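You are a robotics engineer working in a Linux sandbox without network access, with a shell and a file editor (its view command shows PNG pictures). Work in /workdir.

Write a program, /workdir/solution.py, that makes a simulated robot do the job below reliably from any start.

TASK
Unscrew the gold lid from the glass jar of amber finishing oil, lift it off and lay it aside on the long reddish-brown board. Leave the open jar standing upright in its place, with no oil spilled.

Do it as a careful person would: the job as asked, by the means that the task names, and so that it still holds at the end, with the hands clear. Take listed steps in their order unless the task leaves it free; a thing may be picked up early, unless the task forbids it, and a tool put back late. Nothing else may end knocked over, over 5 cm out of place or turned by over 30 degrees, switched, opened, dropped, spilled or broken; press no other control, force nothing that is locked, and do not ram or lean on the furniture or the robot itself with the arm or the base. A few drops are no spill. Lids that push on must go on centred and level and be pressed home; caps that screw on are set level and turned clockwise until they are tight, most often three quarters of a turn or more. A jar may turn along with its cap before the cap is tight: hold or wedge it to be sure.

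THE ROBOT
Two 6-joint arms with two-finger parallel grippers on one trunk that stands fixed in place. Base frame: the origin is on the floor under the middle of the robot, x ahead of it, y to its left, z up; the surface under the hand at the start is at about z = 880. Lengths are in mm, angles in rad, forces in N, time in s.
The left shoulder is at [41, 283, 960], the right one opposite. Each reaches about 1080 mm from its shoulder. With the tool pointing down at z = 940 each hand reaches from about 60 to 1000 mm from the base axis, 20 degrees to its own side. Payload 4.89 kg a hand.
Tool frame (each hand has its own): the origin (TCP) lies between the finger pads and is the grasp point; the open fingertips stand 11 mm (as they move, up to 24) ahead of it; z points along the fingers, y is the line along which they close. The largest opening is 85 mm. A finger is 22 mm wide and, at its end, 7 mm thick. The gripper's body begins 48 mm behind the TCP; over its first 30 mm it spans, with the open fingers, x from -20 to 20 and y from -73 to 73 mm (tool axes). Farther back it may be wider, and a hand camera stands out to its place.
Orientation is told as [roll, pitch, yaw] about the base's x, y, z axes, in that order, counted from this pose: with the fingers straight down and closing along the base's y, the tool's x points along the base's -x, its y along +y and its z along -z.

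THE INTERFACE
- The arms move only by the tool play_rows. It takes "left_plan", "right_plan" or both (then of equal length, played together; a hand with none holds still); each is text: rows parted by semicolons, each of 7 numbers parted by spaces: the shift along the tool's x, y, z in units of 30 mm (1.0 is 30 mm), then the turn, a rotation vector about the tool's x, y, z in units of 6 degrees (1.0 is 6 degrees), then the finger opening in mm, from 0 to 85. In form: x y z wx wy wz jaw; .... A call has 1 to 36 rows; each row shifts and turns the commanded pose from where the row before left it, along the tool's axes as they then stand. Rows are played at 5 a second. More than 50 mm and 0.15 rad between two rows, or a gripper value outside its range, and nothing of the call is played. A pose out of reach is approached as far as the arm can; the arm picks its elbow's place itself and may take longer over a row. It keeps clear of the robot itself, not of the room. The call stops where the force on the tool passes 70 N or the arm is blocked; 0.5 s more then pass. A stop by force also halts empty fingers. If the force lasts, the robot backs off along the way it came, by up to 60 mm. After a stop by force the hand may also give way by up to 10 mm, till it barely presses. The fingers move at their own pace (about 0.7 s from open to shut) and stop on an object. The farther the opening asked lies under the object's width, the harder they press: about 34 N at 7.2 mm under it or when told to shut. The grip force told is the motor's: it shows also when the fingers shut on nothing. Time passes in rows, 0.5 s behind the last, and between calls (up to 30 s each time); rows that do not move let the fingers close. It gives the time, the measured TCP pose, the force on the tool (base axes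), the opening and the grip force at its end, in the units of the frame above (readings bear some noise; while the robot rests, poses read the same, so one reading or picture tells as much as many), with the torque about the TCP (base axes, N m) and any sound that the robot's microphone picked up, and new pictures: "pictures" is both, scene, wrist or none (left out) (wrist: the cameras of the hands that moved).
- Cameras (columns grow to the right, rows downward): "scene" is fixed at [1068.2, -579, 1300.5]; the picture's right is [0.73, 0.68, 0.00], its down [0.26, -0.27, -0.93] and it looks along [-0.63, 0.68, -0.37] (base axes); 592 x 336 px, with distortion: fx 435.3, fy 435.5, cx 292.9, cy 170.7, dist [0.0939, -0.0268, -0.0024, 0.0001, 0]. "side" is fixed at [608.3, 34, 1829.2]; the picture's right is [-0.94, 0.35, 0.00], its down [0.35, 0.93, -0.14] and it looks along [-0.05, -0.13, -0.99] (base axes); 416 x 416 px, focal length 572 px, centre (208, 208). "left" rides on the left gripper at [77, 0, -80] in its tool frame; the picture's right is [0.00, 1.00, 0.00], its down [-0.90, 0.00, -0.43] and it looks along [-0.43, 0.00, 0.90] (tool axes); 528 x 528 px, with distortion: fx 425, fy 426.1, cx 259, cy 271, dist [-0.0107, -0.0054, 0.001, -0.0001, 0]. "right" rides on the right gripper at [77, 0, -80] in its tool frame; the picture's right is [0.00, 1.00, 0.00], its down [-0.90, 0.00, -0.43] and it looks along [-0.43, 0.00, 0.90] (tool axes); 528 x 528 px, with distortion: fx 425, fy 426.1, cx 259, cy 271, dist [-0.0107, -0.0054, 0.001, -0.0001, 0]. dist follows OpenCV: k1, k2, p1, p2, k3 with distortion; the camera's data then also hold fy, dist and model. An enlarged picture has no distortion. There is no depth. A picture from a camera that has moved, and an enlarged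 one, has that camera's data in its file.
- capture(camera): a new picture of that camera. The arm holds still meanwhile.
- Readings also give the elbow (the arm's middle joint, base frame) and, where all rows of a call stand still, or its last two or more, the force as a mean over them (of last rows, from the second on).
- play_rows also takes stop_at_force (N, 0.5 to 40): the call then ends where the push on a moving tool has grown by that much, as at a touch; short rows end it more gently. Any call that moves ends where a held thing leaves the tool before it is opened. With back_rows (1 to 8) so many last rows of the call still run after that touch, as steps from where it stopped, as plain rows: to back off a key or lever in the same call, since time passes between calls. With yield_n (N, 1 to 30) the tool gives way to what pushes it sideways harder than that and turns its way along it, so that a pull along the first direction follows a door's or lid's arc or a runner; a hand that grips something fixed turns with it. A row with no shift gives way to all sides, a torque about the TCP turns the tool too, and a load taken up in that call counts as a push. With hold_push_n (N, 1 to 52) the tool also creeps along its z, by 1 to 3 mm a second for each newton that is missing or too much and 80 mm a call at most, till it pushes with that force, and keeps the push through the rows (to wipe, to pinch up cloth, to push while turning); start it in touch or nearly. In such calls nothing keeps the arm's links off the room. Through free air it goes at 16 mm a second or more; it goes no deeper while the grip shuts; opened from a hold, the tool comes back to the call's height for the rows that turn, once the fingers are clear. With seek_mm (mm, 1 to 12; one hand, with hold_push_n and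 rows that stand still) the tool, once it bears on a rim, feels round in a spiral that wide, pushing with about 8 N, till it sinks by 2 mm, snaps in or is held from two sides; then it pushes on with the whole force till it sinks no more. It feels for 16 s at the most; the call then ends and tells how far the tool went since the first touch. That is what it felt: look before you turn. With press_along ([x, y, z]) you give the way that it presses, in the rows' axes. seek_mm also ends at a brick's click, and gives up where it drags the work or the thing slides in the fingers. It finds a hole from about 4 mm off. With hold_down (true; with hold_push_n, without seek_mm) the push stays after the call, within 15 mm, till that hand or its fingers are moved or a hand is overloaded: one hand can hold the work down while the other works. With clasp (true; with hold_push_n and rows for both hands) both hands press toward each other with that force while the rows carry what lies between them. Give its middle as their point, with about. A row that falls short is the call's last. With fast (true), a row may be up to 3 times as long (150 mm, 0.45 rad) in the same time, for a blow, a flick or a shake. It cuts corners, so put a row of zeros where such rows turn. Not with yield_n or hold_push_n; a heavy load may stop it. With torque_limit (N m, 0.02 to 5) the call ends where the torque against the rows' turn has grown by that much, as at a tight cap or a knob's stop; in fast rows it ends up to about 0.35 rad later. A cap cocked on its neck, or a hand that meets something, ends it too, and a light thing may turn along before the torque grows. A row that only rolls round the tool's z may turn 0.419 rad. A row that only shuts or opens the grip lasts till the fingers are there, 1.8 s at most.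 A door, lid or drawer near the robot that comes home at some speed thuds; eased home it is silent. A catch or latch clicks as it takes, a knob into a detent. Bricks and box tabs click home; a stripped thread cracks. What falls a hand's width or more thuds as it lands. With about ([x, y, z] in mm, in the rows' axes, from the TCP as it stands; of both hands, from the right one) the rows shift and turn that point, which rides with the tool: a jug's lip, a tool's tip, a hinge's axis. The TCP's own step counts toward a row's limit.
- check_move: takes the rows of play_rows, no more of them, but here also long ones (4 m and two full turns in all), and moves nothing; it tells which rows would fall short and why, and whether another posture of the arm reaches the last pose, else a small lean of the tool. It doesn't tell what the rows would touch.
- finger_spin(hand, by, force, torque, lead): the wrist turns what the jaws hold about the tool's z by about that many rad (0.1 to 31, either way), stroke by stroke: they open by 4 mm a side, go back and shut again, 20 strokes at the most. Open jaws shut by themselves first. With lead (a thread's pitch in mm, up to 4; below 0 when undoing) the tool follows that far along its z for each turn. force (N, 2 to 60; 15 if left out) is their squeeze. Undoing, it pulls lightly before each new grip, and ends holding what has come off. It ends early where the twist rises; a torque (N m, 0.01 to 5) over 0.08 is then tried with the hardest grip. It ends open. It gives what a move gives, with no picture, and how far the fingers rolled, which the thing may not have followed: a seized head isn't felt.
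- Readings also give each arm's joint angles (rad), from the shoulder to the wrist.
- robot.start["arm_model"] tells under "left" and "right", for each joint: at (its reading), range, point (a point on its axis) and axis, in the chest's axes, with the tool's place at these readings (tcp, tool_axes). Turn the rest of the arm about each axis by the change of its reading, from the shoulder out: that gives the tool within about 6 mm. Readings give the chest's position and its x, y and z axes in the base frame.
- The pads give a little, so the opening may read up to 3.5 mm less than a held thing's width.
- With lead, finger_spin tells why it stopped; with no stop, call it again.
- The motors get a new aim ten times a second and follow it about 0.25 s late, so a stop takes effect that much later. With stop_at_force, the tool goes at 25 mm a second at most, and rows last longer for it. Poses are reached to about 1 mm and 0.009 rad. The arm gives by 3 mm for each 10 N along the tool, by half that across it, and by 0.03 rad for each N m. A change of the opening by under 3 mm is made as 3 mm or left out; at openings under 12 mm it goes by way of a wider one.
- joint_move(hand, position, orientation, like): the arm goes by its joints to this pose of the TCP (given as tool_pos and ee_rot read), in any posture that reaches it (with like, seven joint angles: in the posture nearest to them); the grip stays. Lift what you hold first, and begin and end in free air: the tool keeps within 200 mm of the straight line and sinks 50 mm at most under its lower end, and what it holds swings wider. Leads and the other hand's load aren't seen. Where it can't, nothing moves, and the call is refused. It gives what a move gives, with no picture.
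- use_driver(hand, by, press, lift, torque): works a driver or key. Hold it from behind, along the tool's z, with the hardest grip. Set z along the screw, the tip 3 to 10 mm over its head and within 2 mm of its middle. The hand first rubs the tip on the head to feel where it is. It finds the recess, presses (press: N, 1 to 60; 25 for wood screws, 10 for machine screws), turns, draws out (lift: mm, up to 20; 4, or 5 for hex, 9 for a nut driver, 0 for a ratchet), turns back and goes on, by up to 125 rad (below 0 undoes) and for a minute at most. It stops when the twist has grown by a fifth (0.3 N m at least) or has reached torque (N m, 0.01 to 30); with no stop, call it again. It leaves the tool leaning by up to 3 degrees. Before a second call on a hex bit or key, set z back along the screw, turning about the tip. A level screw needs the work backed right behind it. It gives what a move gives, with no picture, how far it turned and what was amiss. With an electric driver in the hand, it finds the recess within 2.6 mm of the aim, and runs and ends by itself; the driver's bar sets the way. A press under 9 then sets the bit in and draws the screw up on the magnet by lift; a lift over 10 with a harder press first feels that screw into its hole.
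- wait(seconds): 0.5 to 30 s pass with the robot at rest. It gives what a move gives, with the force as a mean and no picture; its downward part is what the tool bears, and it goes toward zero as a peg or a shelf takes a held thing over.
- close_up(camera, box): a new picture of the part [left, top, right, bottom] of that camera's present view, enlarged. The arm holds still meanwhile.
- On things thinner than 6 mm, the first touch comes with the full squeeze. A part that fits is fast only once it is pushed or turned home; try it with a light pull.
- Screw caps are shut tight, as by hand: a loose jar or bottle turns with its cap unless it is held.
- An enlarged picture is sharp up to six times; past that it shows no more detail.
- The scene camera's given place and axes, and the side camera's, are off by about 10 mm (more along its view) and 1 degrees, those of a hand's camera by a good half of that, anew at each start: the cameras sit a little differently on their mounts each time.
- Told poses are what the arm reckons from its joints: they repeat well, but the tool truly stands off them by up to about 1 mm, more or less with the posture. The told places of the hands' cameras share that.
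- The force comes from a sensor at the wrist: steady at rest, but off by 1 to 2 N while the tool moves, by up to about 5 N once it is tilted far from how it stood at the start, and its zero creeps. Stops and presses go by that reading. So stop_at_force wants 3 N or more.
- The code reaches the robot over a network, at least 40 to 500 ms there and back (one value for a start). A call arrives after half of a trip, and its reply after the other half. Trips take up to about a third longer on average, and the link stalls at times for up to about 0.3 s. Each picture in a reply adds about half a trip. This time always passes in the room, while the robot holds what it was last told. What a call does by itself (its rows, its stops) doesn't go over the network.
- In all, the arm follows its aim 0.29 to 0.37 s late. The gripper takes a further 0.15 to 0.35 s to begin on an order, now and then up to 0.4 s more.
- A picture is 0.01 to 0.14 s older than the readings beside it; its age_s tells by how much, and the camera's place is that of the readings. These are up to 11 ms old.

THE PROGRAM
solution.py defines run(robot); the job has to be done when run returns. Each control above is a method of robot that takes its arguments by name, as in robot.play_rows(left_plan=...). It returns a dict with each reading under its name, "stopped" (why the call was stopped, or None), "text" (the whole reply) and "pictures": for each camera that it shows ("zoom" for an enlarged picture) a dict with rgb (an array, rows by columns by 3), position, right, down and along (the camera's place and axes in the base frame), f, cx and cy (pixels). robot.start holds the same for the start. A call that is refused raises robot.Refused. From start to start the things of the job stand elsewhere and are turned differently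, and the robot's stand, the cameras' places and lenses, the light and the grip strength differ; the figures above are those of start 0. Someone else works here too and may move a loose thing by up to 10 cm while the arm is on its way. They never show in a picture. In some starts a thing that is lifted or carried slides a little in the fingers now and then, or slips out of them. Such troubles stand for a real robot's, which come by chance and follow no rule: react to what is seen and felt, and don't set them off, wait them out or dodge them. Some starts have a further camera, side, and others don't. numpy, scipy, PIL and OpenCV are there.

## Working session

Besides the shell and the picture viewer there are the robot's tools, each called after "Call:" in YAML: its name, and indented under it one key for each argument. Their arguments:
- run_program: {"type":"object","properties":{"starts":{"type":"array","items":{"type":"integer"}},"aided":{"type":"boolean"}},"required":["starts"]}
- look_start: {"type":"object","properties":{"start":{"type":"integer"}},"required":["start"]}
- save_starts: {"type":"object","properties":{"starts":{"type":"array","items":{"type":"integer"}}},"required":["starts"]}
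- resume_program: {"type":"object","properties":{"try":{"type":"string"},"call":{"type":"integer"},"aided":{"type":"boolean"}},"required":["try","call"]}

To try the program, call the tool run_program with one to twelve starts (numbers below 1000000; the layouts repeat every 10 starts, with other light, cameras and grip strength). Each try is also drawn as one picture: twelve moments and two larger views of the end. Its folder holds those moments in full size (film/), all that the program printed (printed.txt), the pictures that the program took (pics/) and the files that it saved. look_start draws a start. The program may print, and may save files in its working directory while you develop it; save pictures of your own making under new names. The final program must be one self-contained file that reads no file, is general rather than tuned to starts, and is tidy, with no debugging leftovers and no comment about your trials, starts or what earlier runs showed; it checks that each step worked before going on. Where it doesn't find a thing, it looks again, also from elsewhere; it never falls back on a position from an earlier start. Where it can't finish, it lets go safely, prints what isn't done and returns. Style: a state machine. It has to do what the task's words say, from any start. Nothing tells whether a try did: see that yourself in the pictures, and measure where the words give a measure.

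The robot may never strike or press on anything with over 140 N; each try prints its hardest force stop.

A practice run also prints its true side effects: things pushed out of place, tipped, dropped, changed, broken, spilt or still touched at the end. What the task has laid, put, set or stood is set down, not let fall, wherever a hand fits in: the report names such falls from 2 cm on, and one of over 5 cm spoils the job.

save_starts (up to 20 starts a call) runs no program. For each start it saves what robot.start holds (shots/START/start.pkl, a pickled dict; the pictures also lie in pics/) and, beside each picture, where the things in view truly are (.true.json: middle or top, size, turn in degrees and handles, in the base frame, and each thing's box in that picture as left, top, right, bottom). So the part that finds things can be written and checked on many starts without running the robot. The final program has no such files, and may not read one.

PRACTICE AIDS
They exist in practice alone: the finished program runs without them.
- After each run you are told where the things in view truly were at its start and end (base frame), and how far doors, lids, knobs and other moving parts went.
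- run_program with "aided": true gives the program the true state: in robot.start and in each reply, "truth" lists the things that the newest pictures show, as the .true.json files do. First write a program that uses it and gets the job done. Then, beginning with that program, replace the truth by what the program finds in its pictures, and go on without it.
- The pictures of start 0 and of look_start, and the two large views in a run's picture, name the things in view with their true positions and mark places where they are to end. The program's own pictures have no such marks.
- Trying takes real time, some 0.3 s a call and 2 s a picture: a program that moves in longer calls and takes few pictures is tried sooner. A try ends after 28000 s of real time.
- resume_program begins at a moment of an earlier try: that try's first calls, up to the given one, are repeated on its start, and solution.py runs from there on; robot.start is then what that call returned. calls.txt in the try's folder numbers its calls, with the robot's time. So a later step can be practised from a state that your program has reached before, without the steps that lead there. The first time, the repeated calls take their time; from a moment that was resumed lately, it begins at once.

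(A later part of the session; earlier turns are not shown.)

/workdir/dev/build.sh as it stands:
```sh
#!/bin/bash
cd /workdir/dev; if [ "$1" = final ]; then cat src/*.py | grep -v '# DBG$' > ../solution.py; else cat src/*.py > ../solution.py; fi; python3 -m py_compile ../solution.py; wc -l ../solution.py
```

```bash
cd /workdir && sed -n 420,820p solution.py
```

```text
def commonest(values, width):
    """The mean of the fullest window of that width, and how many values it holds."""
    values = np.sort(values)
    counts = np.searchsorted(values, values + width) - np.arange(len(values))
    first = counts.argmax()
    return values[first:first + counts[first]].mean(), counts[first]


# -------------------------------------------------------------------- arms

JOINTS = [0, 1, 3, 4, 5, 6]     # the third of the seven readings is no joint
ELBOW, WRIST, ROLL = 2, 4, 5
OVERHEAD_POSTURE = np.array([0.3, 0.3, 1.5, 1.8, 1.57, 0.0])
SIDEWAYS_POSTURE = np.array([0.4, 0.3, 1.8, 0.4, -1.3, 0.0])
HAND_BALLS = np.array([
    [0, 0, -100, 42], [0, 0, -70, 28], [-40, 0, -100, 22],      # body
    [0, 48, -62, 28], [0, 52, -28, 18], [0, 46, -2, 14],        # fingers
    [0, -48, -62, 28], [0, -52, -28, 18], [0, -46, -2, 14],
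    [55, 0, -108, 14], [84, 0, -92, 27]], float)                # camera
MAST = string_of_balls([-110, 0, 800], [-110, 0, 1800], 50, 26)     # on the trunk

Step = namedtuple("Step", "position rotation joints")


class Link:
    """Passes calls to the robot and keeps its newest readings."""

    def __init__(self, robot):
        self.robot = robot
        self.readings = dict(robot.start)

    def call(self, control, **arguments):
        try:
            reply = getattr(self.robot, control)(**arguments)
        except self.robot.Refused as why:
            raise Trouble(f"{control} was refused: {why}") from why
        self.readings.update(reply)
        return reply


class Chain:
    """One arm's kinematics and the room that it takes up."""

    def __init__(self, start, name):
        model = start["arm_model"][name]
        chest, origin = np.array(start["chest axes"]), np.array(start["chest position"])
        self.zero = np.array(model["at"])[JOINTS]
        self.limits = np.array(model["range"])[JOINTS] + [0.13, -0.13]
        self.points = np.array(model["point"])[JOINTS] @ chest + origin
        self.axes = np.array([unit(a) for a in np.array(model["axis"])[JOINTS] @ chest])
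        self.tcp = np.array(model["tcp"]) @ chest + origin
        self.tool = Rotation.from_matrix((np.array(model["tool_axes"]) @ chest).T).as_matrix()
        self.base = self.points[0]

    def forward(self, joints):
        """The tool's position and rotation, and each joint's point and axis."""
        rotation, shift, points, axes = np.eye(3), np.zeros(3), [], []
        for point, axis, angle in zip(self.points, self.axes, joints - self.zero):
            points.append(rotation @ point + shift)
            axes.append(rotation @ axis)
            rotation = rotation @ turn(axis, angle)
            shift = points[-1] - rotation @ point
        return rotation @ self.tcp + shift, rotation @ self.tool, np.array(points), np.array(axes)

    def solve(self, position, rotation, seed):
        """The Step for this pose, in the posture nearest the seed, or None."""
        joints = np.array(seed, float)
        for _ in range(30):
            tcp, tool, points, axes = self.forward(joints)
            error = np.concatenate([(position - tcp) / 300, rotvec(rotation @ tool.T)])
            if np.abs(error).max() < 3e-4:
                joints[ROLL] = wrap(joints[ROLL])
                within = ((joints > self.limits[:, 0]) & (joints < self.limits[:, 1])).all()
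                steady = joints[WRIST] * seed[WRIST] > 0 and abs(np.sin(joints[WRIST])) > 0.25
                return Step(position, rotation, joints) if within and steady else None
            jacobian = np.vstack([np.cross(axes, tcp - points).T / 300, axes.T])
            change = np.linalg.solve(jacobian.T @ jacobian + 1e-4 * np.eye(6), jacobian.T @ error)
            joints += change * min(1.0, 0.4 / np.abs(change).max())
        return None

    def solve_overhead(self, position, angle):
        """The Step with the fingers straight down and the camera toward that bearing."""
        inward = bearing(self.base - position)
        step = self.solve(position, overhead(inward), OVERHEAD_POSTURE)
        return step and self.rolled(step, wrap(angle - inward))

    def rolled(self, step, angle):
        """An overhead Step turned anticlockwise by the last joint, or None."""
        joints = step.joints.copy()
        sense = np.sign(self.forward(joints)[3][ROLL] @ UP)
        joints[ROLL] = wrap(joints[ROLL] + sense * angle)
        if not self.limits[ROLL, 0] < joints[ROLL] < self.limits[ROLL, 1]:
            return None
        return Step(step.position, turn(UP, angle) @ step.rotation, joints)

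    def lookout(self, point, angle):
        """The Step for measuring a point from above, drawn in where reach is short."""
        inward = heading(bearing(self.base - point))
        for back in (0, 15, 30, 45, 55):
            step = self.solve_overhead(point + (LOOK_ABOVE - back / 4) * UP + back * inward, angle)
            if step and step.joints[ELBOW] > 0.5 - back / 170:
                return step
        return None

    def balls(self, joints):
        """Balls that cover the arm; the last ones are the hand's."""
        tcp, tool, points, _ = self.forward(joints)
        wrist = points[5] - 100 * tool[:, 2]
        knee = points[2] + 0.95 * (points[1] - points[0])
        return np.vstack([
            string_of_balls(points[1], knee, 58, 12),
            string_of_balls(knee, points[2], 60, 4),
            string_of_balls(points[2], points[3], 44, 13),
            string_of_balls(points[3], points[4], 48, 5),
            string_of_balls(points[4], wrist, 48, 4),
            string_of_balls(wrist, tcp - 125 * tool[:, 2], 42, 5),
            np.column_stack([tcp + HAND_BALLS[:, :3] @ tool.T, HAND_BALLS[:, 3]])])

    def sweep(self, steps):
        return np.vstack([self.balls(step.joints) for step in steps])


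class Arm(Chain):
    """One arm: its readings, its plain moves and its camera."""

    def __init__(self, link, name):
        super().__init__(link.readings, name)
        self.link, self.name = link, name
        self.jaw = OPEN
        self.camera_error = None    # in tool axes, once measured
        self.wood = None            # the bench's colour to this camera, once seen

    def reading(self, what):
        return np.array(self.link.readings[f"{self.name}_{what}"], float)

    @property
    def position(self):
        return self.reading("tool_pos")

    @property
    def rotation(self):
        return Rotation.from_euler("xyz", self.reading("ee_rot")).as_matrix() @ TOOL_DOWN

    @property
    def now(self):
        return Step(self.position, self.rotation, self.reading("joint angles")[JOINTS])

    @property
    def holding(self):
        """Whether the fingers press on something as wide as the jar or its lid."""
        return (self.jaw == SHUT and 55 < self.reading("width") < 2 * LID_RADIUS + 5
                and self.reading("grasp_force") > 5)

    def look(self):
        picture = self.link.call("capture", camera=self.name)["pictures"][self.name]
        shift = 0.0 if self.camera_error is None else self.rotation @ self.camera_error
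        return View(picture, shift, self.wood)

    def play(self, moves, **options):
        """Play (shift, rotation vector) pairs in tool axes; returns why it stopped, if so."""
        rows = [" ".join(f"{v:.5f}" for v in (*shift / 30, *np.degrees(twist) / 6, self.jaw))
                for shift, twist in moves]
        for first in range(0, len(rows), 36):
            plan = {f"{self.name}_plan": "; ".join(rows[first:first + 36])}
            stopped = self.link.call("play_rows", **plan, **options)["stopped"]
            if stopped:
                return stopped
        return None

    def rest(self, rows=3):
        self.play([(np.zeros(3), np.zeros(3))] * rows)

    def set_jaw(self, opening):
        self.jaw = opening
        self.rest()

    def follow(self, steps, **options):
        way = [self.now, *steps]
        return self.play([(a.rotation.T @ (b.position - a.position), rotvec(a.rotation.T @ b.rotation))
                          for a, b in zip(way, way[1:])], **options)

    def slide(self, position, rotation=None, pace=20.0, **options):
        """Go straight to a pose close by, at pace mm a row; returns why it stopped, if so."""
        start = self.now
        twist = np.zeros(3) if rotation is None else rotvec(rotation @ start.rotation.T)
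        shift = position - start.position
        count = int(max(np.linalg.norm(shift) / pace, np.linalg.norm(twist) / 0.14)) + 1
        return self.follow([Step(start.position + part * shift,
                                 Rotation.from_rotvec(part * twist).as_matrix() @ start.rotation, None)
                            for part in np.arange(1, count + 1) / count], **options)

    def place(self, position, rotation=None, pace=20.0, within=4.0, **options):
        """Slide to a pose and make sure that the tool is there."""
        for _ in range(3):
            stopped = self.slide(position, rotation, pace, **options)
            if stopped:
                raise Trouble(f"the {self.name} hand was stopped: {stopped}")
            if np.linalg.norm(self.position - position) < within:
                return
        if np.linalg.norm(self.position - position) > 4.0:
            raise Trouble(f"the {self.name} hand fell short of its aim")

    def route(self, start, goal):
        """Steps from start to goal: straight, or by the joints if the wrist has to flip."""
        change = goal.joints - start.joints
        tools = [self.forward(start.joints + part * change)[1] for part in np.linspace(0, 1, 13)]
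        swing = 12 * max(np.linalg.norm(rotvec(a.T @ b)) for a, b in zip(tools, tools[1:]))
        count = int(max(np.linalg.norm(goal.position - start.position) / 28, swing / 0.125)) + 1
        steps = [start]
        for part in np.arange(1, count) / count:
            joints = start.joints + part * change
            tcp, tool = self.forward(joints)[:2]
            if flips(start, goal):
                steps.append(Step(tcp, tool, joints))
                continue
            straight = start.position + part * (goal.position - start.position)
            steps.append(self.solve(straight, tool, joints))
            if steps[-1] is None or np.abs(steps[-1].joints - steps[-2].joints).max() > 0.6:
                return None
        return steps[1:] + [goal]

    def run_route(self, steps):
        goal = steps[-1]
        if flips(self.now, goal):
            angles = Rotation.from_matrix(goal.rotation @ TOOL_DOWN.T).as_euler("xyz")
            stopped = self.link.call("joint_move", hand=self.name, position=goal.position.tolist(),
                                     orientation=angles.tolist(),
                                     like=np.insert(goal.joints, 2, 0.0).tolist())["stopped"]
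        else:
            stopped = self.follow(steps)
        if stopped:
            raise Trouble(f"the {self.name} hand was stopped: {stopped}")
        if np.linalg.norm(self.position - goal.position) > 4.0:
            self.place(goal.position, goal.rotation)


def flips(start, goal):
    return start.joints[WRIST] * goal.joints[WRIST] < 0


# ---------------------------------------------------------------- planning

Plan = namedtuple("Plan", "turner holder approach first last")
WALL_MARGIN = 4.0       # on top of the skirting board, at which the wall is measured
JAR_MARGIN, ROBOT_MARGIN = 8.0, 22.0


class Room:
    """What the arms have to keep clear of."""

    def __init__(self):
        self.wall = None
        self.jar = None

    def wall_gap(self, balls):
        if self.wall is None:
            return np.inf
        return self.wall.offset - (balls[:, :3] @ self.wall.normal + balls[:, 3]).max()

    def jar_gap(self, balls):
        if self.jar is None:
            return np.inf
        out = np.maximum(np.linalg.norm(balls[:, :2] - self.jar[:2], axis=1) - LID_RADIUS, 0)
        return (np.hypot(out, np.maximum(balls[:, 2] - LID_Z, 0)) - balls[:, 3]).min()

    def slack(self, balls, jar=True):
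        """How much more room there is than the margins ask for."""
        return min(self.wall_gap(balls) - WALL_MARGIN, gap(balls, MAST) - ROBOT_MARGIN,
                   self.jar_gap(balls) - JAR_MARGIN if jar else np.inf)


def holding_steps(holder, jar, angle):
    """The holding hand at the jar, standing off and waiting above that, or None."""
    steps, seed = [], SIDEWAYS_POSTURE
    for back, z in ((0, HOLD_Z), (STAND_OFF, HOLD_Z), (STAND_OFF, WAIT_Z)):
        step = holder.solve(beside(jar, angle, back, z), sideways(angle), seed)
        if step is None:
            return None
        balls = holder.balls(step.joints)
        upper_arm, forearm_on, wrist_on = balls[:12], balls[16:], balls[33:]
        if ((forearm_on[:, 2] - forearm_on[:, 3]).min() < CLUTTER_Z
                or gap(upper_arm, wrist_on) < ROBOT_MARGIN):
            return None
        steps.append(step)
        seed = step.joints
    return steps


def longest_stroke(turner, room, grip, angle):
    """The longest run of overhead Steps round that bearing that the wrist and wall allow."""
    runs = [[]]
    for offset in np.linspace(-HALF_STROKE, HALF_STROKE, 15):
        step = turner.rolled(grip, angle + offset - bearing(grip.rotation[:, 0]))
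        if step and room.slack(turner.balls(step.joints), jar=False) > 0:
            runs[-1].append(step)
        else:
            runs.append([])
    return max(runs, key=len)


def plan_work(arms, room, board, before=None):
    """Choose which hand holds, from which side, and the other hand's stroke."""
    best, best_score = None, -np.inf
    for turner, holder in (arms, arms[::-1]):
        inward = bearing(turner.base - room.jar)
        grip = turner.solve_overhead(at_height(room.jar, LID_Z + GRIP_ABOVE), inward)
        lookout = turner.lookout(room.jar, inward)
        if not (grip and lookout and turner.solve_overhead(at_height(room.jar, LID_Z + 40), inward)):
            continue
        merit = (40 * min(grip.joints[ELBOW], 0.8) - 0.5 * apart(turner.base, board.centre)
                 + (300 if plan_laying(turner, room, board) else 0))
        for angle in bearing(room.jar - holder.base) + np.radians(np.arange(-60, 61, 5)):
            holding = holding_steps(holder, room.jar, angle)
            stroke = longest_stroke(turner, room, grip, angle) if holding else []
            if len(stroke) < 7:
                continue
            held = holder.sweep(holding)
            between = min(gap(held, turner.balls(step.joints)[:-len(HAND_BALLS)])
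                          for step in (grip, lookout)) - ROBOT_MARGIN
            slacks = [between, room.slack(held, jar=False), room.slack(turner.sweep(stroke), jar=False)]
            if min(slacks) < 0:
                continue
            score = (merit + np.minimum(slacks, 40).sum() + 3 * len(stroke)
                     + 30 * min(abs(np.sin(step.joints[WRIST])) for step in holding))
            if before and before.holder is holder:
                score += 40 - 20 * abs(wrap(angle - before.approach))
            if score > best_score:
                first, last = (bearing(step.rotation[:, 0]) for step in (stroke[0], stroke[-1]))
                best, best_score = Plan(turner, holder, angle, first, first + wrap(last - first)), score
    return best


def plan_laying(arm, room, board):
    """The Step from which to measure the best spot for the lid on the board, or None."""
    best, best_score = None, -np.inf
    most = max(board.length / 2 - 70, 0)
    for along in np.linspace(-most, most, 9):
        spot = board.centre + along * board.axis
        for angle in bearing(board.axis) + np.array([0, np.pi]):
            laying = arm.solve_overhead(spot + (LID_HEIGHT + GRIP_ABOVE) * UP, angle)
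            # The lid hides what is straight below, so the spot is seen on the camera's side.
            lookout = laying and arm.lookout(spot - 50 * heading(angle), angle)
            if not lookout:
                continue
            slack = room.slack(arm.sweep([laying, lookout]))
            score = (min(slack, 50) + 50 * min(laying.joints[ELBOW], 0.8) - 0.1 * abs(along)
                     + 0.3 * min(apart(spot, room.jar), 170) - 40 * max(abs(laying.joints[ROLL]), 2.5)
                     - 3 * abs(laying.joints[ROLL] - arm.now.joints[ROLL]))
            if slack > 0 and score > best_score:
                best, best_score = lookout, score
    return best


def picking_rotation(arm, room, grip, angle):
    """The tool's rotation for a grip from above, leaning off the jar if need be, or None."""
    upright = arm.solve_overhead(grip, angle)
    for lean in (0.0, 0.17, -0.17, 0.33, -0.33):
        step = upright and arm.solve(grip, upright.rotation @ turn([0, 1, 0], lean), upright.joints)
        if step and room.slack(arm.balls(step.joints), jar=grip[2] < LID_Z - 10) > 0:
            return step.rotation
    return None


def plan_lookout(arm, room, point, liked):
    """A Step for measuring a point, the camera as nearly along the liked line as can be."""
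    offsets = np.radians(np.arange(0, 360, 30))
    facing = bearing(arm.rotation[:, 0])
    for offset in sorted(offsets, key=lambda o: abs(np.sin(o)) + 0.1 * abs(wrap(liked + o - facing))):
        step = arm.lookout(point, liked + offset)
        if step and room.slack(arm.balls(step.joints)) > 0:
            return step
    return None


def survey_step(arm, target, side):
    """A high pose on the robot's side from which the hand's camera looks at the target."""
    position = np.array([np.clip(target[0] - 190, 380, 450), side, BENCH_Z + 450])
    camera, along = np.array([77.0, 0.0, -80.0]), TOOL_DOWN @ unit([-0.43, 0.0, 0.9])
    rotation = TOOL_DOWN
    for _ in range(4):
        sight = unit(target - position - rotation @ camera)
        rotation = Rotation.align_vectors([sight], [along])[0].as_matrix() @ TOOL_DOWN
    return arm.solve(position, rotation, OVERHEAD_POSTURE)


def ways_aside(arm):
    """Steps that take an arm back, up or round its base, the smallest moves first."""
    now = arm.now
    moves = [(swing, back, up) for swing in np.linspace(-1.2, 1.2, 13)
             for back in (0, 90, 180) for up in (0, 100)]
    for swing, back, up in sorted(moves, key=lambda m: 500 * abs(m[0]) + m[1] + m[2])[1:]:
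        reach = now.position - arm.base
        reach = reach - back * heading(bearing(reach)) + up * UP
        step = arm.solve(arm.base + turn(UP, swing) @ reach, turn(UP, swing) @ now.rotation, now.joints)
        if step:
            yield step


# ----------------------------------------------------------------- the job
```

```bash
cd /workdir && dev/build.sh final && grep -nE 'DBG|truth|pickle|open\(|inject' solution.py; python3 -m pyflakes solution.py 2>&1 | head; grep -n "def merit" solution.py; md5sum solution.py
```

```text
1298 ../solution.py
python3.13: No module named pyflakes
1244:        def merit(angle):
3a94bf6a2c4df415cfc3bfd5844213f5  solution.py
```

Call:
run_program:
  starts: [32,33,34,35,36,37,38,39,40,41]

```text
start 32: the program ran to its end; ended at 120 s after 66 calls; force stops 0; side effects: none; picture: runs/017_start32/film.png
truly, at the start (base frame, mm): finishing oil jar middle [525.0, -42.0, 935.0], turned -167.0 degrees; cherry board middle [653.0, -79.0, 889.0], turned 43.0 degrees; waxing block middle [580.0, 240.0, 892.0], turned 45.0 degrees; oil jar lid middle [525.0, -42.0, 986.0], turned -167.0 degrees; oil dish middle [449.0, 81.0, 895.0], turned 45.0 degrees; oiling block middle [764.0, -339.0, 893.0], turned 135.0 degrees; rough-faced maple board middle [781.0, -180.0, 891.0], turned 45.0 degrees
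truly, at the end (base frame, mm): finishing oil jar middle [525.0, -43.0, 935.0], turned -167.0 degrees; cherry board middle [653.0, -79.0, 889.0], turned 43.0 degrees; oil jar lid middle [686.0, -50.0, 906.0], turned -32.0 degrees; oil dish middle [449.0, 81.0, 895.0], turned 45.0 degrees; rough-faced maple board middle [781.0, -180.0, 891.0], turned 45.0 degrees; waxing block middle [580.0, 240.0, 892.0], turned 45.0 degrees; top finishing chest drawer middle [697.0, -180.0, 748.0], slid to 0.0 (shut 0.0, open 373.0); beeswax block middle [961.0, -142.0, 893.0], turned 135.0 degrees; oiling block middle [764.0, -339.0, 893.0], turned 135.0 degrees; cotton rag middle [965.0, -350.0, 883.0], its own corners [[786.0, -354.0, 881.0], [958.0, -523.0, 882.0], [1141.0, -346.0, 881.0], [969.0, -171.0, 880.0]], 96% lying open
truly, parts that move: top finishing chest drawer slides from 0 (shut) to 373 (open) mm: 0 at the start, 0 to 0 on the way, 0 at the end; second finishing chest drawer slides from 0 (shut) to 373 (open) mm: 0 at the start, 0 to 0 on the way, 0 at the end
[   0.0 s] survey
  jar near [526. -50.], board near [653. -88.]
[   5.0 s] take_places
  the left hand holds, the right hand turns
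[  10.8 s] measure_jar
  jar at [525.4 -43.4]
[  20.9 s] hold_jar
[  33.6 s] unscrew
  the lid is free after 280 degrees
[  91.5 s] lift_lid
[  93.8 s] release_jar
[ 100.3 s] carry_lid
[ 105.1 s] set_down
[ 116.7 s] check_lid
  the lid lies on the board, 1 mm from its middle line
Done: the lid lies on the board and the open jar stands in its place.

start 33: the program ran to its end; ended at 124 s after 69 calls; force stops 0; side effects: none; picture: runs/017_start33/film.png
truly, at the start (base frame, mm): finishing oil jar middle [635.0, 49.0, 935.0], turned 108.0 degrees; cherry board middle [632.0, -235.0, 889.0], turned -129.0 degrees; oil jar lid middle [635.0, 49.0, 986.0], turned 108.0 degrees; oil dish middle [449.0, 11.0, 895.0], turned 45.0 degrees; waxing block middle [580.0, 170.0, 892.0], turned 45.0 degrees; rough-faced maple board middle [781.0, -251.0, 891.0], turned 45.0 degrees; oiling block middle [764.0, -410.0, 893.0], turned 135.0 degrees; top finishing chest drawer middle [697.0, -251.0, 748.0], slid to 0.0 (shut 0.0, open 373.0)
truly, at the end (base frame, mm): finishing oil jar middle [635.0, 49.0, 935.0], turned 107.0 degrees; cherry board middle [632.0, -235.0, 889.0], turned -129.0 degrees; oil jar lid middle [646.0, -220.0, 906.0], turned -114.0 degrees; waxing block middle [580.0, 170.0, 892.0], turned 45.0 degrees; oil dish middle [449.0, 11.0, 895.0], turned 45.0 degrees; rough-faced maple board middle [781.0, -251.0, 891.0], turned 45.0 degrees; top finishing chest drawer middle [697.0, -251.0, 748.0], slid to 0.0 (shut 0.0, open 373.0); beeswax block middle [961.0, -212.0, 893.0], turned 135.0 degrees; cotton rag middle [965.0, -421.0, 883.0], its own corners [[786.0, -424.0, 881.0], [958.0, -594.0, 882.0], [1141.0, -417.0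, 881.0], [969.0, -242.0, 880.0]], 96% lying open
truly, parts that move: top finishing chest drawer slides from 0 (shut) to 373 (open) mm: 0 at the start, 0 to 0 on the way, 0 at the end; second finishing chest drawer slides from 0 (shut) to 373 (open) mm: 0 at the start, 0 to 0 on the way, 0 at the end
[   0.0 s] survey
  jar near [630.  52.], board near [ 642. -215.]
[   4.3 s] take_places
  the left hand holds, the right hand turns
[  10.2 s] measure_jar
  jar at [634.9  48.9]
[  21.0 s] hold_jar
[  33.7 s] unscrew
  the lid is free after 280 degrees
[  95.9 s] lift_lid
[  98.1 s] release_jar
[ 104.6 s] carry_lid
[ 109.5 s] set_down
[ 120.8 s] check_lid
  the lid lies on the board, 1 mm from its middle line
Done: the lid lies on the board and the open jar stands in its place.

start 34: the program ran to its end; ended at 123 s after 66 calls; force stops 0; side effects: none; picture: runs/017_start34/film.png
truly, at the start (base frame, mm): finishing oil jar middle [526.0, -86.0, 935.0], turned -46.0 degrees; cherry board middle [739.0, -138.0, 889.0], turned 45.0 degrees; waxing block middle [615.0, 205.0, 892.0], turned 45.0 degrees; oil dish middle [484.0, 46.0, 895.0], turned 45.0 degrees; oil jar lid middle [526.0, -86.0, 986.0], turned -46.0 degrees; oiling block middle [799.0, -375.0, 893.0], turned 135.0 degrees
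truly, at the end (base frame, mm): finishing oil jar middle [526.0, -87.0, 935.0], turned -46.0 degrees; cherry board middle [739.0, -138.0, 889.0], turned 45.0 degrees; oil jar lid middle [742.0, -134.0, 906.0], turned 90.0 degrees; oil dish middle [484.0, 46.0, 895.0], turned 45.0 degrees; rough-faced maple board middle [817.0, -216.0, 891.0], turned 45.0 degrees; oiling block middle [799.0, -375.0, 893.0], turned 135.0 degrees; beeswax block middle [997.0, -177.0, 893.0], turned 135.0 degrees; top finishing chest drawer middle [732.0, -215.0, 748.0], slid to 0.0 (shut 0.0, open 373.0); waxing block middle [615.0, 205.0, 892.0], turned 45.0 degrees; cotton rag middle [1001.0, -385.0, 883.0], its own corners [[821.0, -389.0, 881.0], [993.0, -559.0, 882.0], [1177.0, -381.0, 881.0], [1004.0, -207.0, 880.0]], 96% lying open
truly, parts that move: top finishing chest drawer slides from 0 (shut) to 373 (open) mm: 0 at the start, 0 to 0 on the way, 0 at the end; second finishing chest drawer slides from 0 (shut) to 373 (open) mm: 0 at the start, 0 to 0 on the way, 0 at the end
[   0.0 s] survey
  jar near [533. -90.], board near [ 745. -135.]
[   4.6 s] take_places
  the left hand holds, the right hand turns
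[  10.8 s] measure_jar
  jar at [525.9 -86.3]
[  21.6 s] hold_jar
[  35.5 s] unscrew
  the lid is free after 280 degrees
[  93.0 s] lift_lid
[  95.4 s] release_jar
[ 102.3 s] carry_lid
[ 107.0 s] set_down
[ 119.6 s] check_lid
  the lid lies on the board, 1 mm from its middle line
Done: the lid lies on the board and the open jar stands in its place.

start 35: the program ran to its end; ended at 142 s after 67 calls; force stops 0; side effects: none; picture: runs/017_start35/film.png
truly, at the start (base frame, mm): finishing oil jar middle [710.0, 225.0, 935.0], turned 80.0 degrees; cherry board middle [739.0, -67.0, 889.0], turned 45.0 degrees; oil dish middle [484.0, 117.0, 895.0], turned 45.0 degrees; oil jar lid middle [710.0, 225.0, 986.0], turned 80.0 degrees; waxing block middle [615.0, 276.0, 892.0], turned 45.0 degrees
truly, at the end (base frame, mm): finishing oil jar middle [709.0, 226.0, 935.0], turned 81.0 degrees; cherry board middle [739.0, -67.0, 889.0], turned 45.0 degrees; oil jar lid middle [741.0, -64.0, 906.0], turned -34.0 degrees; rough-faced maple board middle [817.0, -145.0, 891.0], turned 45.0 degrees; oil dish middle [484.0, 117.0, 895.0], turned 45.0 degrees; oiling block middle [799.0, -304.0, 893.0], turned 135.0 degrees; top finishing chest drawer middle [732.0, -145.0, 748.0], slid to 0.0 (shut 0.0, open 373.0); beeswax block middle [997.0, -106.0, 893.0], turned 135.0 degrees; waxing block middle [615.0, 276.0, 892.0], turned 45.0 degrees; cotton rag middle [1001.0, -315.0, 883.0], its own corners [[821.0, -318.0, 881.0], [993.0, -488.0, 882.0], [1177.0, -311.0, 881.0], [1004.0, -136.0, 880.0]], 96% lying open
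truly, parts that move: top finishing chest drawer slides from 0 (shut) to 373 (open) mm: 0 at the start, 0 to 0 on the way, 0 at the end; second finishing chest drawer slides from 0 (shut) to 373 (open) mm: 0 at the start, 0 to 0 on the way, 0 at the end
[   0.0 s] survey
  jar near [692. 232.], board near [726. -52.]
[   4.7 s] take_places
  the right hand holds, the left hand turns
[  11.1 s] measure_jar
  jar at [709.2 224.5]
[  23.8 s] hold_jar
[  40.9 s] unscrew
  the lid is free after 280 degrees
[ 107.7 s] lift_lid
[ 110.2 s] release_jar
[ 118.2 s] carry_lid
[ 124.3 s] set_down
[ 137.7 s] check_lid
  the lid lies on the board, 1 mm from its middle line
Done: the lid lies on the board and the open jar stands in its place.

start 36: the program ran to its end; ended at 116 s after 65 calls; force stops 0; side effects: none; picture: runs/017_start36/film.png
truly, at the start (base frame, mm): finishing oil jar middle [450.0, -78.0, 935.0], turned -10.0 degrees; cherry board middle [706.0, -16.0, 889.0], turned -128.0 degrees; oil jar lid middle [450.0, -78.0, 986.0], turned -10.0 degrees; oiling block middle [764.0, -339.0, 893.0], turned 135.0 degrees; oil dish middle [449.0, 81.0, 895.0], turned 45.0 degrees; waxing block middle [580.0, 240.0, 892.0], turned 45.0 degrees; rough-faced maple board middle [781.0, -180.0, 891.0], turned 45.0 degrees; top finishing chest drawer middle [697.0, -180.0, 748.0], slid to 0.0 (shut 0.0, open 373.0)
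truly, at the end (base frame, mm): finishing oil jar middle [451.0, -78.0, 935.0], turned -10.0 degrees; cherry board middle [706.0, -16.0, 889.0], turned -128.0 degrees; oil jar lid middle [710.0, -13.0, 906.0], turned 149.0 degrees; oil dish middle [449.0, 81.0, 895.0], turned 45.0 degrees; rough-faced maple board middle [781.0, -180.0, 891.0], turned 45.0 degrees; beeswax block middle [961.0, -141.0, 893.0], turned 135.0 degrees; waxing block middle [580.0, 240.0, 892.0], turned 45.0 degrees; top finishing chest drawer middle [697.0, -180.0, 748.0], slid to 0.0 (shut 0.0, open 373.0); oiling block middle [764.0, -339.0, 893.0], turned 135.0 degrees; cotton rag middle [965.0, -350.0, 883.0], its own corners [[786.0, -354.0, 881.0], [958.0, -523.0, 882.0], [1142.0, -346.0, 881.0], [969.0, -171.0, 880.0]], 96% lying open
truly, parts that move: top finishing chest drawer slides from 0 (shut) to 373 (open) mm: 0 at the start, 0 to 0 on the way, 0 at the end
[   0.0 s] survey
  jar near [448. -78.], board near [715. -18.]
[   4.4 s] take_places
  the left hand holds, the right hand turns
[  10.0 s] measure_jar
  jar at [451.4 -79.5]
[  20.1 s] hold_jar
[  32.2 s] unscrew
  the lid is free after 280 degrees
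[  88.6 s] lift_lid
[  90.8 s] release_jar
[  97.3 s] carry_lid
[ 101.5 s] set_down
[ 112.5 s] check_lid
  the lid lies on the board, 1 mm from its middle line
Done: the lid lies on the board and the open jar stands in its place.

start 37: the program ran to its end; ended at 115 s after 68 calls; force stops 0; side effects: none; picture: runs/017_start37/film.png
truly, at the start (base frame, mm): finishing oil jar middle [415.0, -38.0, 935.0], turned -51.0 degrees; cherry board middle [683.0, -78.0, 889.0], turned -154.0 degrees; waxing block middle [580.0, 240.0, 892.0], turned 45.0 degrees; oil dish middle [449.0, 81.0, 895.0], turned 45.0 degrees; oil jar lid middle [415.0, -38.0, 986.0], turned -51.0 degrees; oiling block middle [764.0, -339.0, 893.0], turned 135.0 degrees; rough-faced maple board middle [781.0, -180.0, 891.0], turned 45.0 degrees; top finishing chest drawer middle [697.0, -180.0, 748.0], slid to 0.0 (shut 0.0, open 373.0)
truly, at the end (base frame, mm): finishing oil jar middle [416.0, -36.0, 935.0], turned -50.0 degrees; cherry board middle [683.0, -78.0, 889.0], turned -154.0 degrees; oil jar lid middle [673.0, -81.0, 906.0], turned 71.0 degrees; rough-faced maple board middle [781.0, -180.0, 891.0], turned 45.0 degrees; oil dish middle [449.0, 81.0, 895.0], turned 45.0 degrees; top finishing chest drawer middle [697.0, -180.0, 748.0], slid to 0.0 (shut 0.0, open 373.0); oiling block middle [764.0, -339.0, 893.0], turned 135.0 degrees; beeswax block middle [961.0, -142.0, 893.0], turned 135.0 degrees; waxing block middle [580.0, 240.0, 892.0], turned 45.0 degrees; cotton rag middle [965.0, -350.0, 883.0], its own corners [[786.0, -354.0, 881.0], [958.0, -523.0, 882.0], [1141.0, -346.0, 881.0], [969.0, -171.0, 880.0]], 96% lying open
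truly, parts that move: top finishing chest drawer slides from 0 (shut) to 373 (open) mm: 0 at the start, 0 to 0 on the way, 0 at the end; second finishing chest drawer slides from 0 (shut) to 373 (open) mm: 0 at the start, 0 to 0 on the way, 0 at the end
[   0.0 s] survey
  jar near [404. -30.], board near [677. -83.]
[   4.9 s] take_places
  the left hand holds, the right hand turns
[  10.4 s] measure_jar
  jar at [414.6 -36.5]
[  20.0 s] hold_jar
[  32.1 s] unscrew
  the lid is free after 280 degrees
[  88.3 s] lift_lid
[  90.5 s] release_jar
[  96.7 s] carry_lid
[ 101.8 s] set_down
[ 112.4 s] check_lid
  the lid lies on the board, 2 mm from its middle line
Done: the lid lies on the board and the open jar stands in its place.

start 38: the program ran to its end; ended at 114 s after 65 calls; force stops 0; side effects: none; picture: runs/017_start38/film.png
truly, at the start (base frame, mm): finishing oil jar middle [591.0, -88.0, 935.0], turned -6.0 degrees; cherry board middle [709.0, -158.0, 889.0], turned 40.0 degrees; oil dish middle [484.0, 46.0, 895.0], turned 45.0 degrees; oil jar lid middle [591.0, -88.0, 986.0], turned -6.0 degrees; waxing block middle [615.0, 205.0, 892.0], turned 45.0 degrees; oiling block middle [799.0, -375.0, 893.0], turned 135.0 degrees; rough-faced maple board middle [817.0, -216.0, 891.0], turned 45.0 degrees
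truly, at the end (base frame, mm): finishing oil jar middle [591.0, -89.0, 935.0], turned -7.0 degrees; cherry board middle [709.0, -158.0, 889.0], turned 40.0 degrees; oil jar lid middle [754.0, -121.0, 906.0], turned 132.0 degrees; oil dish middle [484.0, 46.0, 895.0], turned 45.0 degrees; rough-faced maple board middle [817.0, -216.0, 891.0], turned 45.0 degrees; beeswax block middle [997.0, -177.0, 893.0], turned 135.0 degrees; waxing block middle [615.0, 205.0, 892.0], turned 45.0 degrees; oiling block middle [799.0, -375.0, 893.0], turned 135.0 degrees; top finishing chest drawer middle [732.0, -215.0, 748.0], slid to 0.0 (shut 0.0, open 373.0); cotton rag middle [1001.0, -385.0, 883.0], its own corners [[821.0, -389.0, 881.0], [993.0, -559.0, 882.0], [1177.0, -381.0, 881.0], [1004.0, -207.0, 880.0]], 96% lying open
truly, parts that move: top finishing chest drawer slides from 0 (shut) to 373 (open) mm: 0 at the start, 0 to 0 on the way, 0 at the end; second finishing chest drawer slides from 0 (shut) to 373 (open) mm: 0 at the start, 0 to 0 on the way, 0 at the end
[   0.0 s] survey
  jar near [586. -90.], board near [ 714. -156.]
[   4.0 s] take_places
  the left hand holds, the right hand turns
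[   9.8 s] measure_jar
  jar at [590.6 -87.3]
[  20.2 s] hold_jar
[  32.2 s] unscrew
  the lid is free after 280 degrees
[  85.9 s] lift_lid
[  88.2 s] release_jar
[  94.6 s] carry_lid
[  99.3 s] set_down
[ 110.8 s] check_lid
  the lid lies on the board, 0 mm from its middle line
Done: the lid lies on the board and the open jar stands in its place.

start 39: the program ran to its end; ended at 124 s after 65 calls; force stops 0; side effects: none; picture: runs/017_start39/film.png
truly, at the start (base frame, mm): finishing oil jar middle [610.0, 27.0, 935.0], turned 101.0 degrees; cherry board middle [687.0, -105.0, 889.0], turned 60.0 degrees; oil jar lid middle [610.0, 27.0, 986.0], turned 101.0 degrees; waxing block middle [580.0, 170.0, 892.0], turned 45.0 degrees; oil dish middle [449.0, 11.0, 895.0], turned 45.0 degrees; rough-faced maple board middle [781.0, -251.0, 891.0], turned 45.0 degrees; oiling block middle [764.0, -410.0, 893.0], turned 135.0 degrees
truly, at the end (base frame, mm): finishing oil jar middle [610.0, 27.0, 935.0], turned 101.0 degrees; cherry board middle [687.0, -105.0, 889.0], turned 60.0 degrees; oil jar lid middle [675.0, -128.0, 906.0], turned -108.0 degrees; oil dish middle [449.0, 11.0, 895.0], turned 45.0 degrees; waxing block middle [580.0, 170.0, 892.0], turned 45.0 degrees; rough-faced maple board middle [781.0, -251.0, 891.0], turned 45.0 degrees; oiling block middle [764.0, -410.0, 893.0], turned 135.0 degrees; beeswax block middle [961.0, -212.0, 893.0], turned 135.0 degrees; cotton rag middle [965.0, -421.0, 883.0], its own corners [[786.0, -424.0, 881.0], [958.0, -594.0, 882.0], [1141.0, -417.0, 881.0], [969.0, -242.0, 880.0]], 96% lying open
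truly, parts that move: top finishing chest drawer slides from 0 (shut) to 373 (open) mm: 0 at the start, 0 to 0 on the way, 0 at the end
[   0.0 s] survey
  jar near [618.  24.], board near [ 694. -110.]
[   4.4 s] take_places
  the left hand holds, the right hand turns
[  10.4 s] measure_jar
  jar at [610.7  26.6]
[  22.0 s] hold_jar
[  36.0 s] unscrew
  the lid is free after 280 degrees
[  93.6 s] lift_lid
[  95.9 s] release_jar
[ 103.2 s] carry_lid
[ 108.0 s] set_down
[ 119.8 s] check_lid
  the lid lies on the board, 0 mm from its middle line
Done: the lid lies on the board and the open jar stands in its place.

start 40: the program ran to its end; ended at 117 s after 65 calls; force stops 0; side effects: none; picture: runs/017_start40/film.png
truly, at the start (base frame, mm): finishing oil jar middle [703.0, 0.0, 935.0], turned 61.0 degrees; cherry board middle [704.0, -173.0, 889.0], turned 45.0 degrees; waxing block middle [580.0, 170.0, 892.0], turned 45.0 degrees; oil jar lid middle [703.0, 0.0, 986.0], turned 61.0 degrees; oil dish middle [449.0, 11.0, 895.0], turned 45.0 degrees; rough-faced maple board middle [781.0, -251.0, 891.0], turned 45.0 degrees; oiling block middle [764.0, -410.0, 893.0], turned 135.0 degrees
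truly, at the end (base frame, mm): finishing oil jar middle [703.0, -1.0, 935.0], turned 61.0 degrees; cherry board middle [704.0, -173.0, 889.0], turned 45.0 degrees; oil jar lid middle [701.0, -176.0, 906.0], turned -162.0 degrees; waxing block middle [580.0, 170.0, 892.0], turned 45.0 degrees; rough-faced maple board middle [781.0, -251.0, 891.0], turned 45.0 degrees; oil dish middle [449.0, 11.0, 895.0], turned 45.0 degrees; top finishing chest drawer middle [697.0, -251.0, 748.0], slid to 0.0 (shut 0.0, open 373.0); beeswax block middle [961.0, -212.0, 893.0], turned 135.0 degrees; cotton rag middle [965.0, -421.0, 883.0], its own corners [[786.0, -424.0, 881.0], [958.0, -594.0, 882.0], [1141.0, -417.0, 881.0], [969.0, -242.0, 880.0]], 96% lying open
truly, parts that move: top finishing chest drawer slides from 0 (shut) to 373 (open) mm: 0 at the start, 0 to 0 on the way, 0 at the end
[   0.0 s] survey
  jar near [712.  -5.], board near [ 704. -179.]
[   4.2 s] take_places
  the left hand holds, the right hand turns
[   9.9 s] measure_jar
  jar at [703.2  -1.3]
[  20.9 s] hold_jar
[  33.3 s] unscrew
  the lid is free after 280 degrees
[  88.8 s] lift_lid
[  91.0 s] release_jar
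[  97.5 s] carry_lid
[ 102.3 s] set_down
[ 113.6 s] check_lid
  the lid lies on the board, 0 mm from its middle line
Done: the lid lies on the board and the open jar stands in its place.

start 41: the program ran to its end; ended at 114 s after 68 calls; force stops 0; side effects: none; picture: runs/017_start41/film.png
truly, at the start (base frame, mm): finishing oil jar middle [576.0, -79.0, 935.0], turned -137.0 degrees; cherry board middle [704.0, -103.0, 889.0], turned 45.0 degrees; oil jar lid middle [576.0, -79.0, 986.0], turned -137.0 degrees; oil dish middle [449.0, 81.0, 895.0], turned 45.0 degrees; waxing block middle [580.0, 240.0, 892.0], turned 45.0 degrees; oiling block middle [764.0, -339.0, 893.0], turned 135.0 degrees; rough-faced maple board middle [781.0, -180.0, 891.0], turned 45.0 degrees
truly, at the end (base frame, mm): finishing oil jar middle [576.0, -80.0, 935.0], turned -138.0 degrees; cherry board middle [704.0, -103.0, 889.0], turned 45.0 degrees; oil jar lid middle [758.0, -49.0, 906.0], turned 0.0 degrees; oil dish middle [449.0, 81.0, 895.0], turned 45.0 degrees; rough-faced maple board middle [781.0, -180.0, 891.0], turned 45.0 degrees; beeswax block middle [961.0, -142.0, 893.0], turned 135.0 degrees; waxing block middle [580.0, 240.0, 892.0], turned 45.0 degrees; oiling block middle [764.0, -339.0, 893.0], turned 135.0 degrees; top finishing chest drawer middle [697.0, -180.0, 748.0], slid to 0.0 (shut 0.0, open 373.0); cotton rag middle [965.0, -350.0, 883.0], its own corners [[786.0, -354.0, 881.0], [958.0, -523.0, 882.0], [1141.0, -346.0, 881.0], [969.0, -171.0, 880.0]], 96% lying open
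truly, parts that move: top finishing chest drawer slides from 0 (shut) to 373 (open) mm: 0 at the start, 0 to 0 on the way, 0 at the end; second finishing chest drawer slides from 0 (shut) to 373 (open) mm: 0 at the start, 0 to 0 on the way, 0 at the end
[   0.0 s] survey
  jar near [572. -78.], board near [ 698. -100.]
[   3.6 s] take_places
  the left hand holds, the right hand turns
[   9.1 s] measure_jar
  jar at [575.9 -79.8]
[  19.1 s] hold_jar
[  29.7 s] unscrew
  the lid is free after 280 degrees
[  86.7 s] lift_lid
[  88.7 s] release_jar
[  95.2 s] carry_lid
[  99.7 s] set_down
[ 110.4 s] check_lid
  the lid lies on the board, 0 mm from its middle line
Done: the lid lies on the board and the open jar stands in its place.
```

View /workdir/runs/017_start35/film.png

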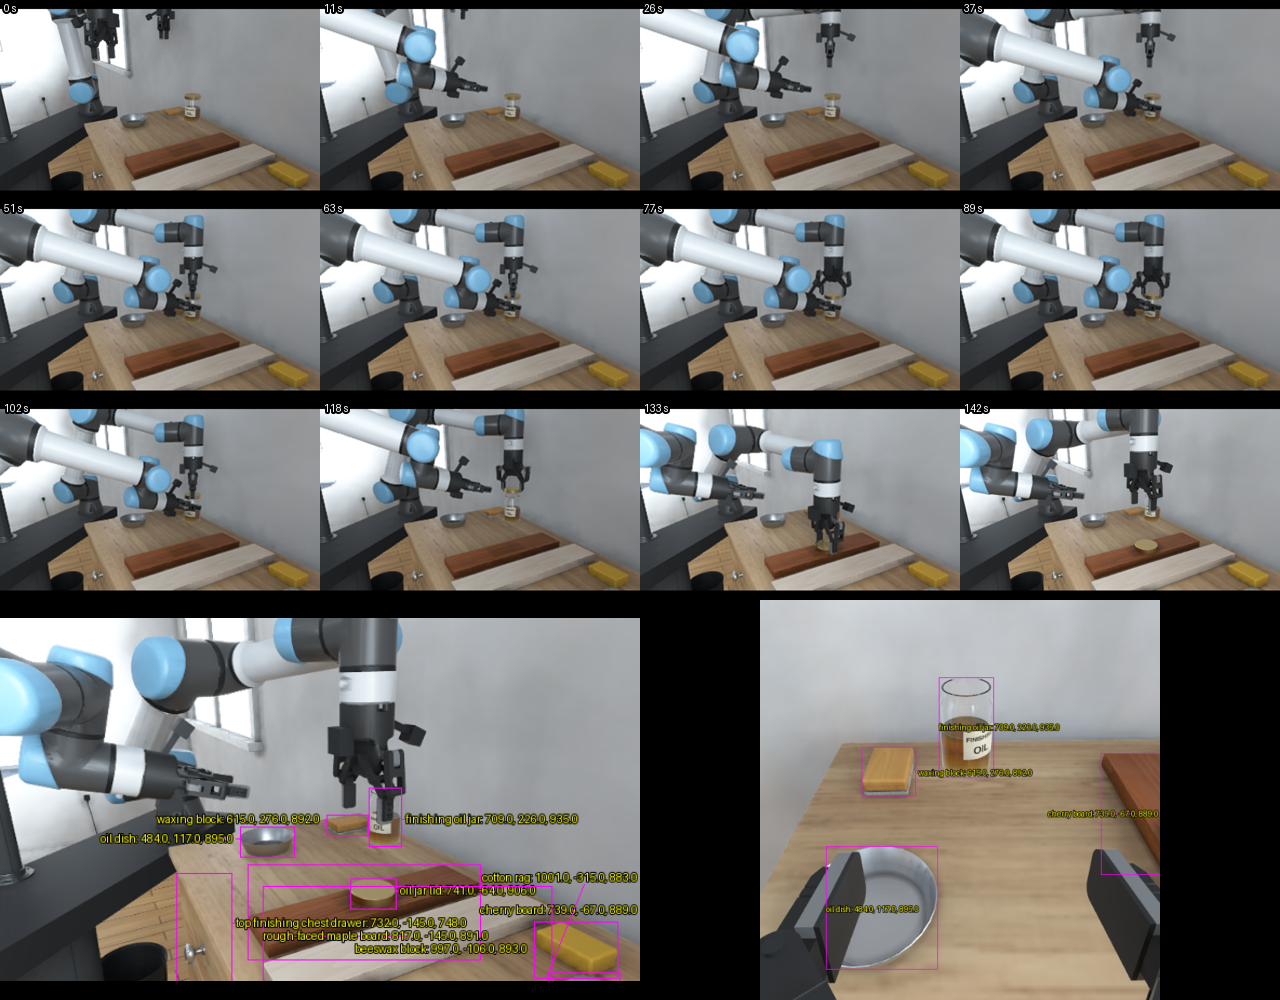

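```bash
cd /workdir && md5sum solution.py && ls runs/017_start37 runs/017_start37/film runs/017_start37/pics && cat dev/sheet.py
```

```text
3a94bf6a2c4df415cfc3bfd5844213f5  solution.py
runs/017_start37:
calls.txt
film
film.png
pics
printed.txt
solution.py

runs/017_start37/film:
00_0s.png
01_10s.png
02_23s.png
03_30s.png
04_43s.png
05_54s.png
06_65s.png
07_78s.png
08_91s.png
09_97s.png
10_109s.png
11_115s.png

runs/017_start37/pics:
000_left.json
000_left.png
000_right.json
000_right.png
000_scene.json
000_scene.png
000_side.json
000_side.png
003_right.json
003_right.png
004_left.json
004_left.png
009_right.json
009_right.png
012_right.json
012_right.png
014_right.json
014_right.png
018_right.json
018_right.png
019_left.json
019_left.png
021_right.json
021_right.png
024_right.json
024_right.png
027_right.json
027_right.png
029_right.json
029_right.png
072_left.json
072_left.png
077_right.json
077_right.png
085_right.json
085_right.png
import sys,cv2,numpy as np,os
def sheet(files,out,cols=4,h=450):
    ims=[]
    for f in files:
        im=cv2.imread(f) if isinstance(f,str) else f
        s=h/max(im.shape[:2]); im=cv2.resize(im,None,fx=s,fy=s,interpolation=cv2.INTER_AREA)
        im=np.pad(im,((0,h-im.shape[0]),(0,h-im.shape[1]),(0,0)))
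        if isinstance(f,str): cv2.putText(im,f.split('/')[-3][-9:]+' '+os.path.basename(f)[:-4],(3,14),0,.45,(255,0,255),1)
        ims.append(im)
    while len(ims)%cols: ims.append(ims[0]*0)
    cv2.imwrite(out,np.vstack([np.hstack(ims[i:i+cols]) for i in range(0,len(ims),cols)]))
if __name__=='__main__': sheet(sys.argv[4:],sys.argv[1],int(sys.argv[2]),int(sys.argv[3]))
```

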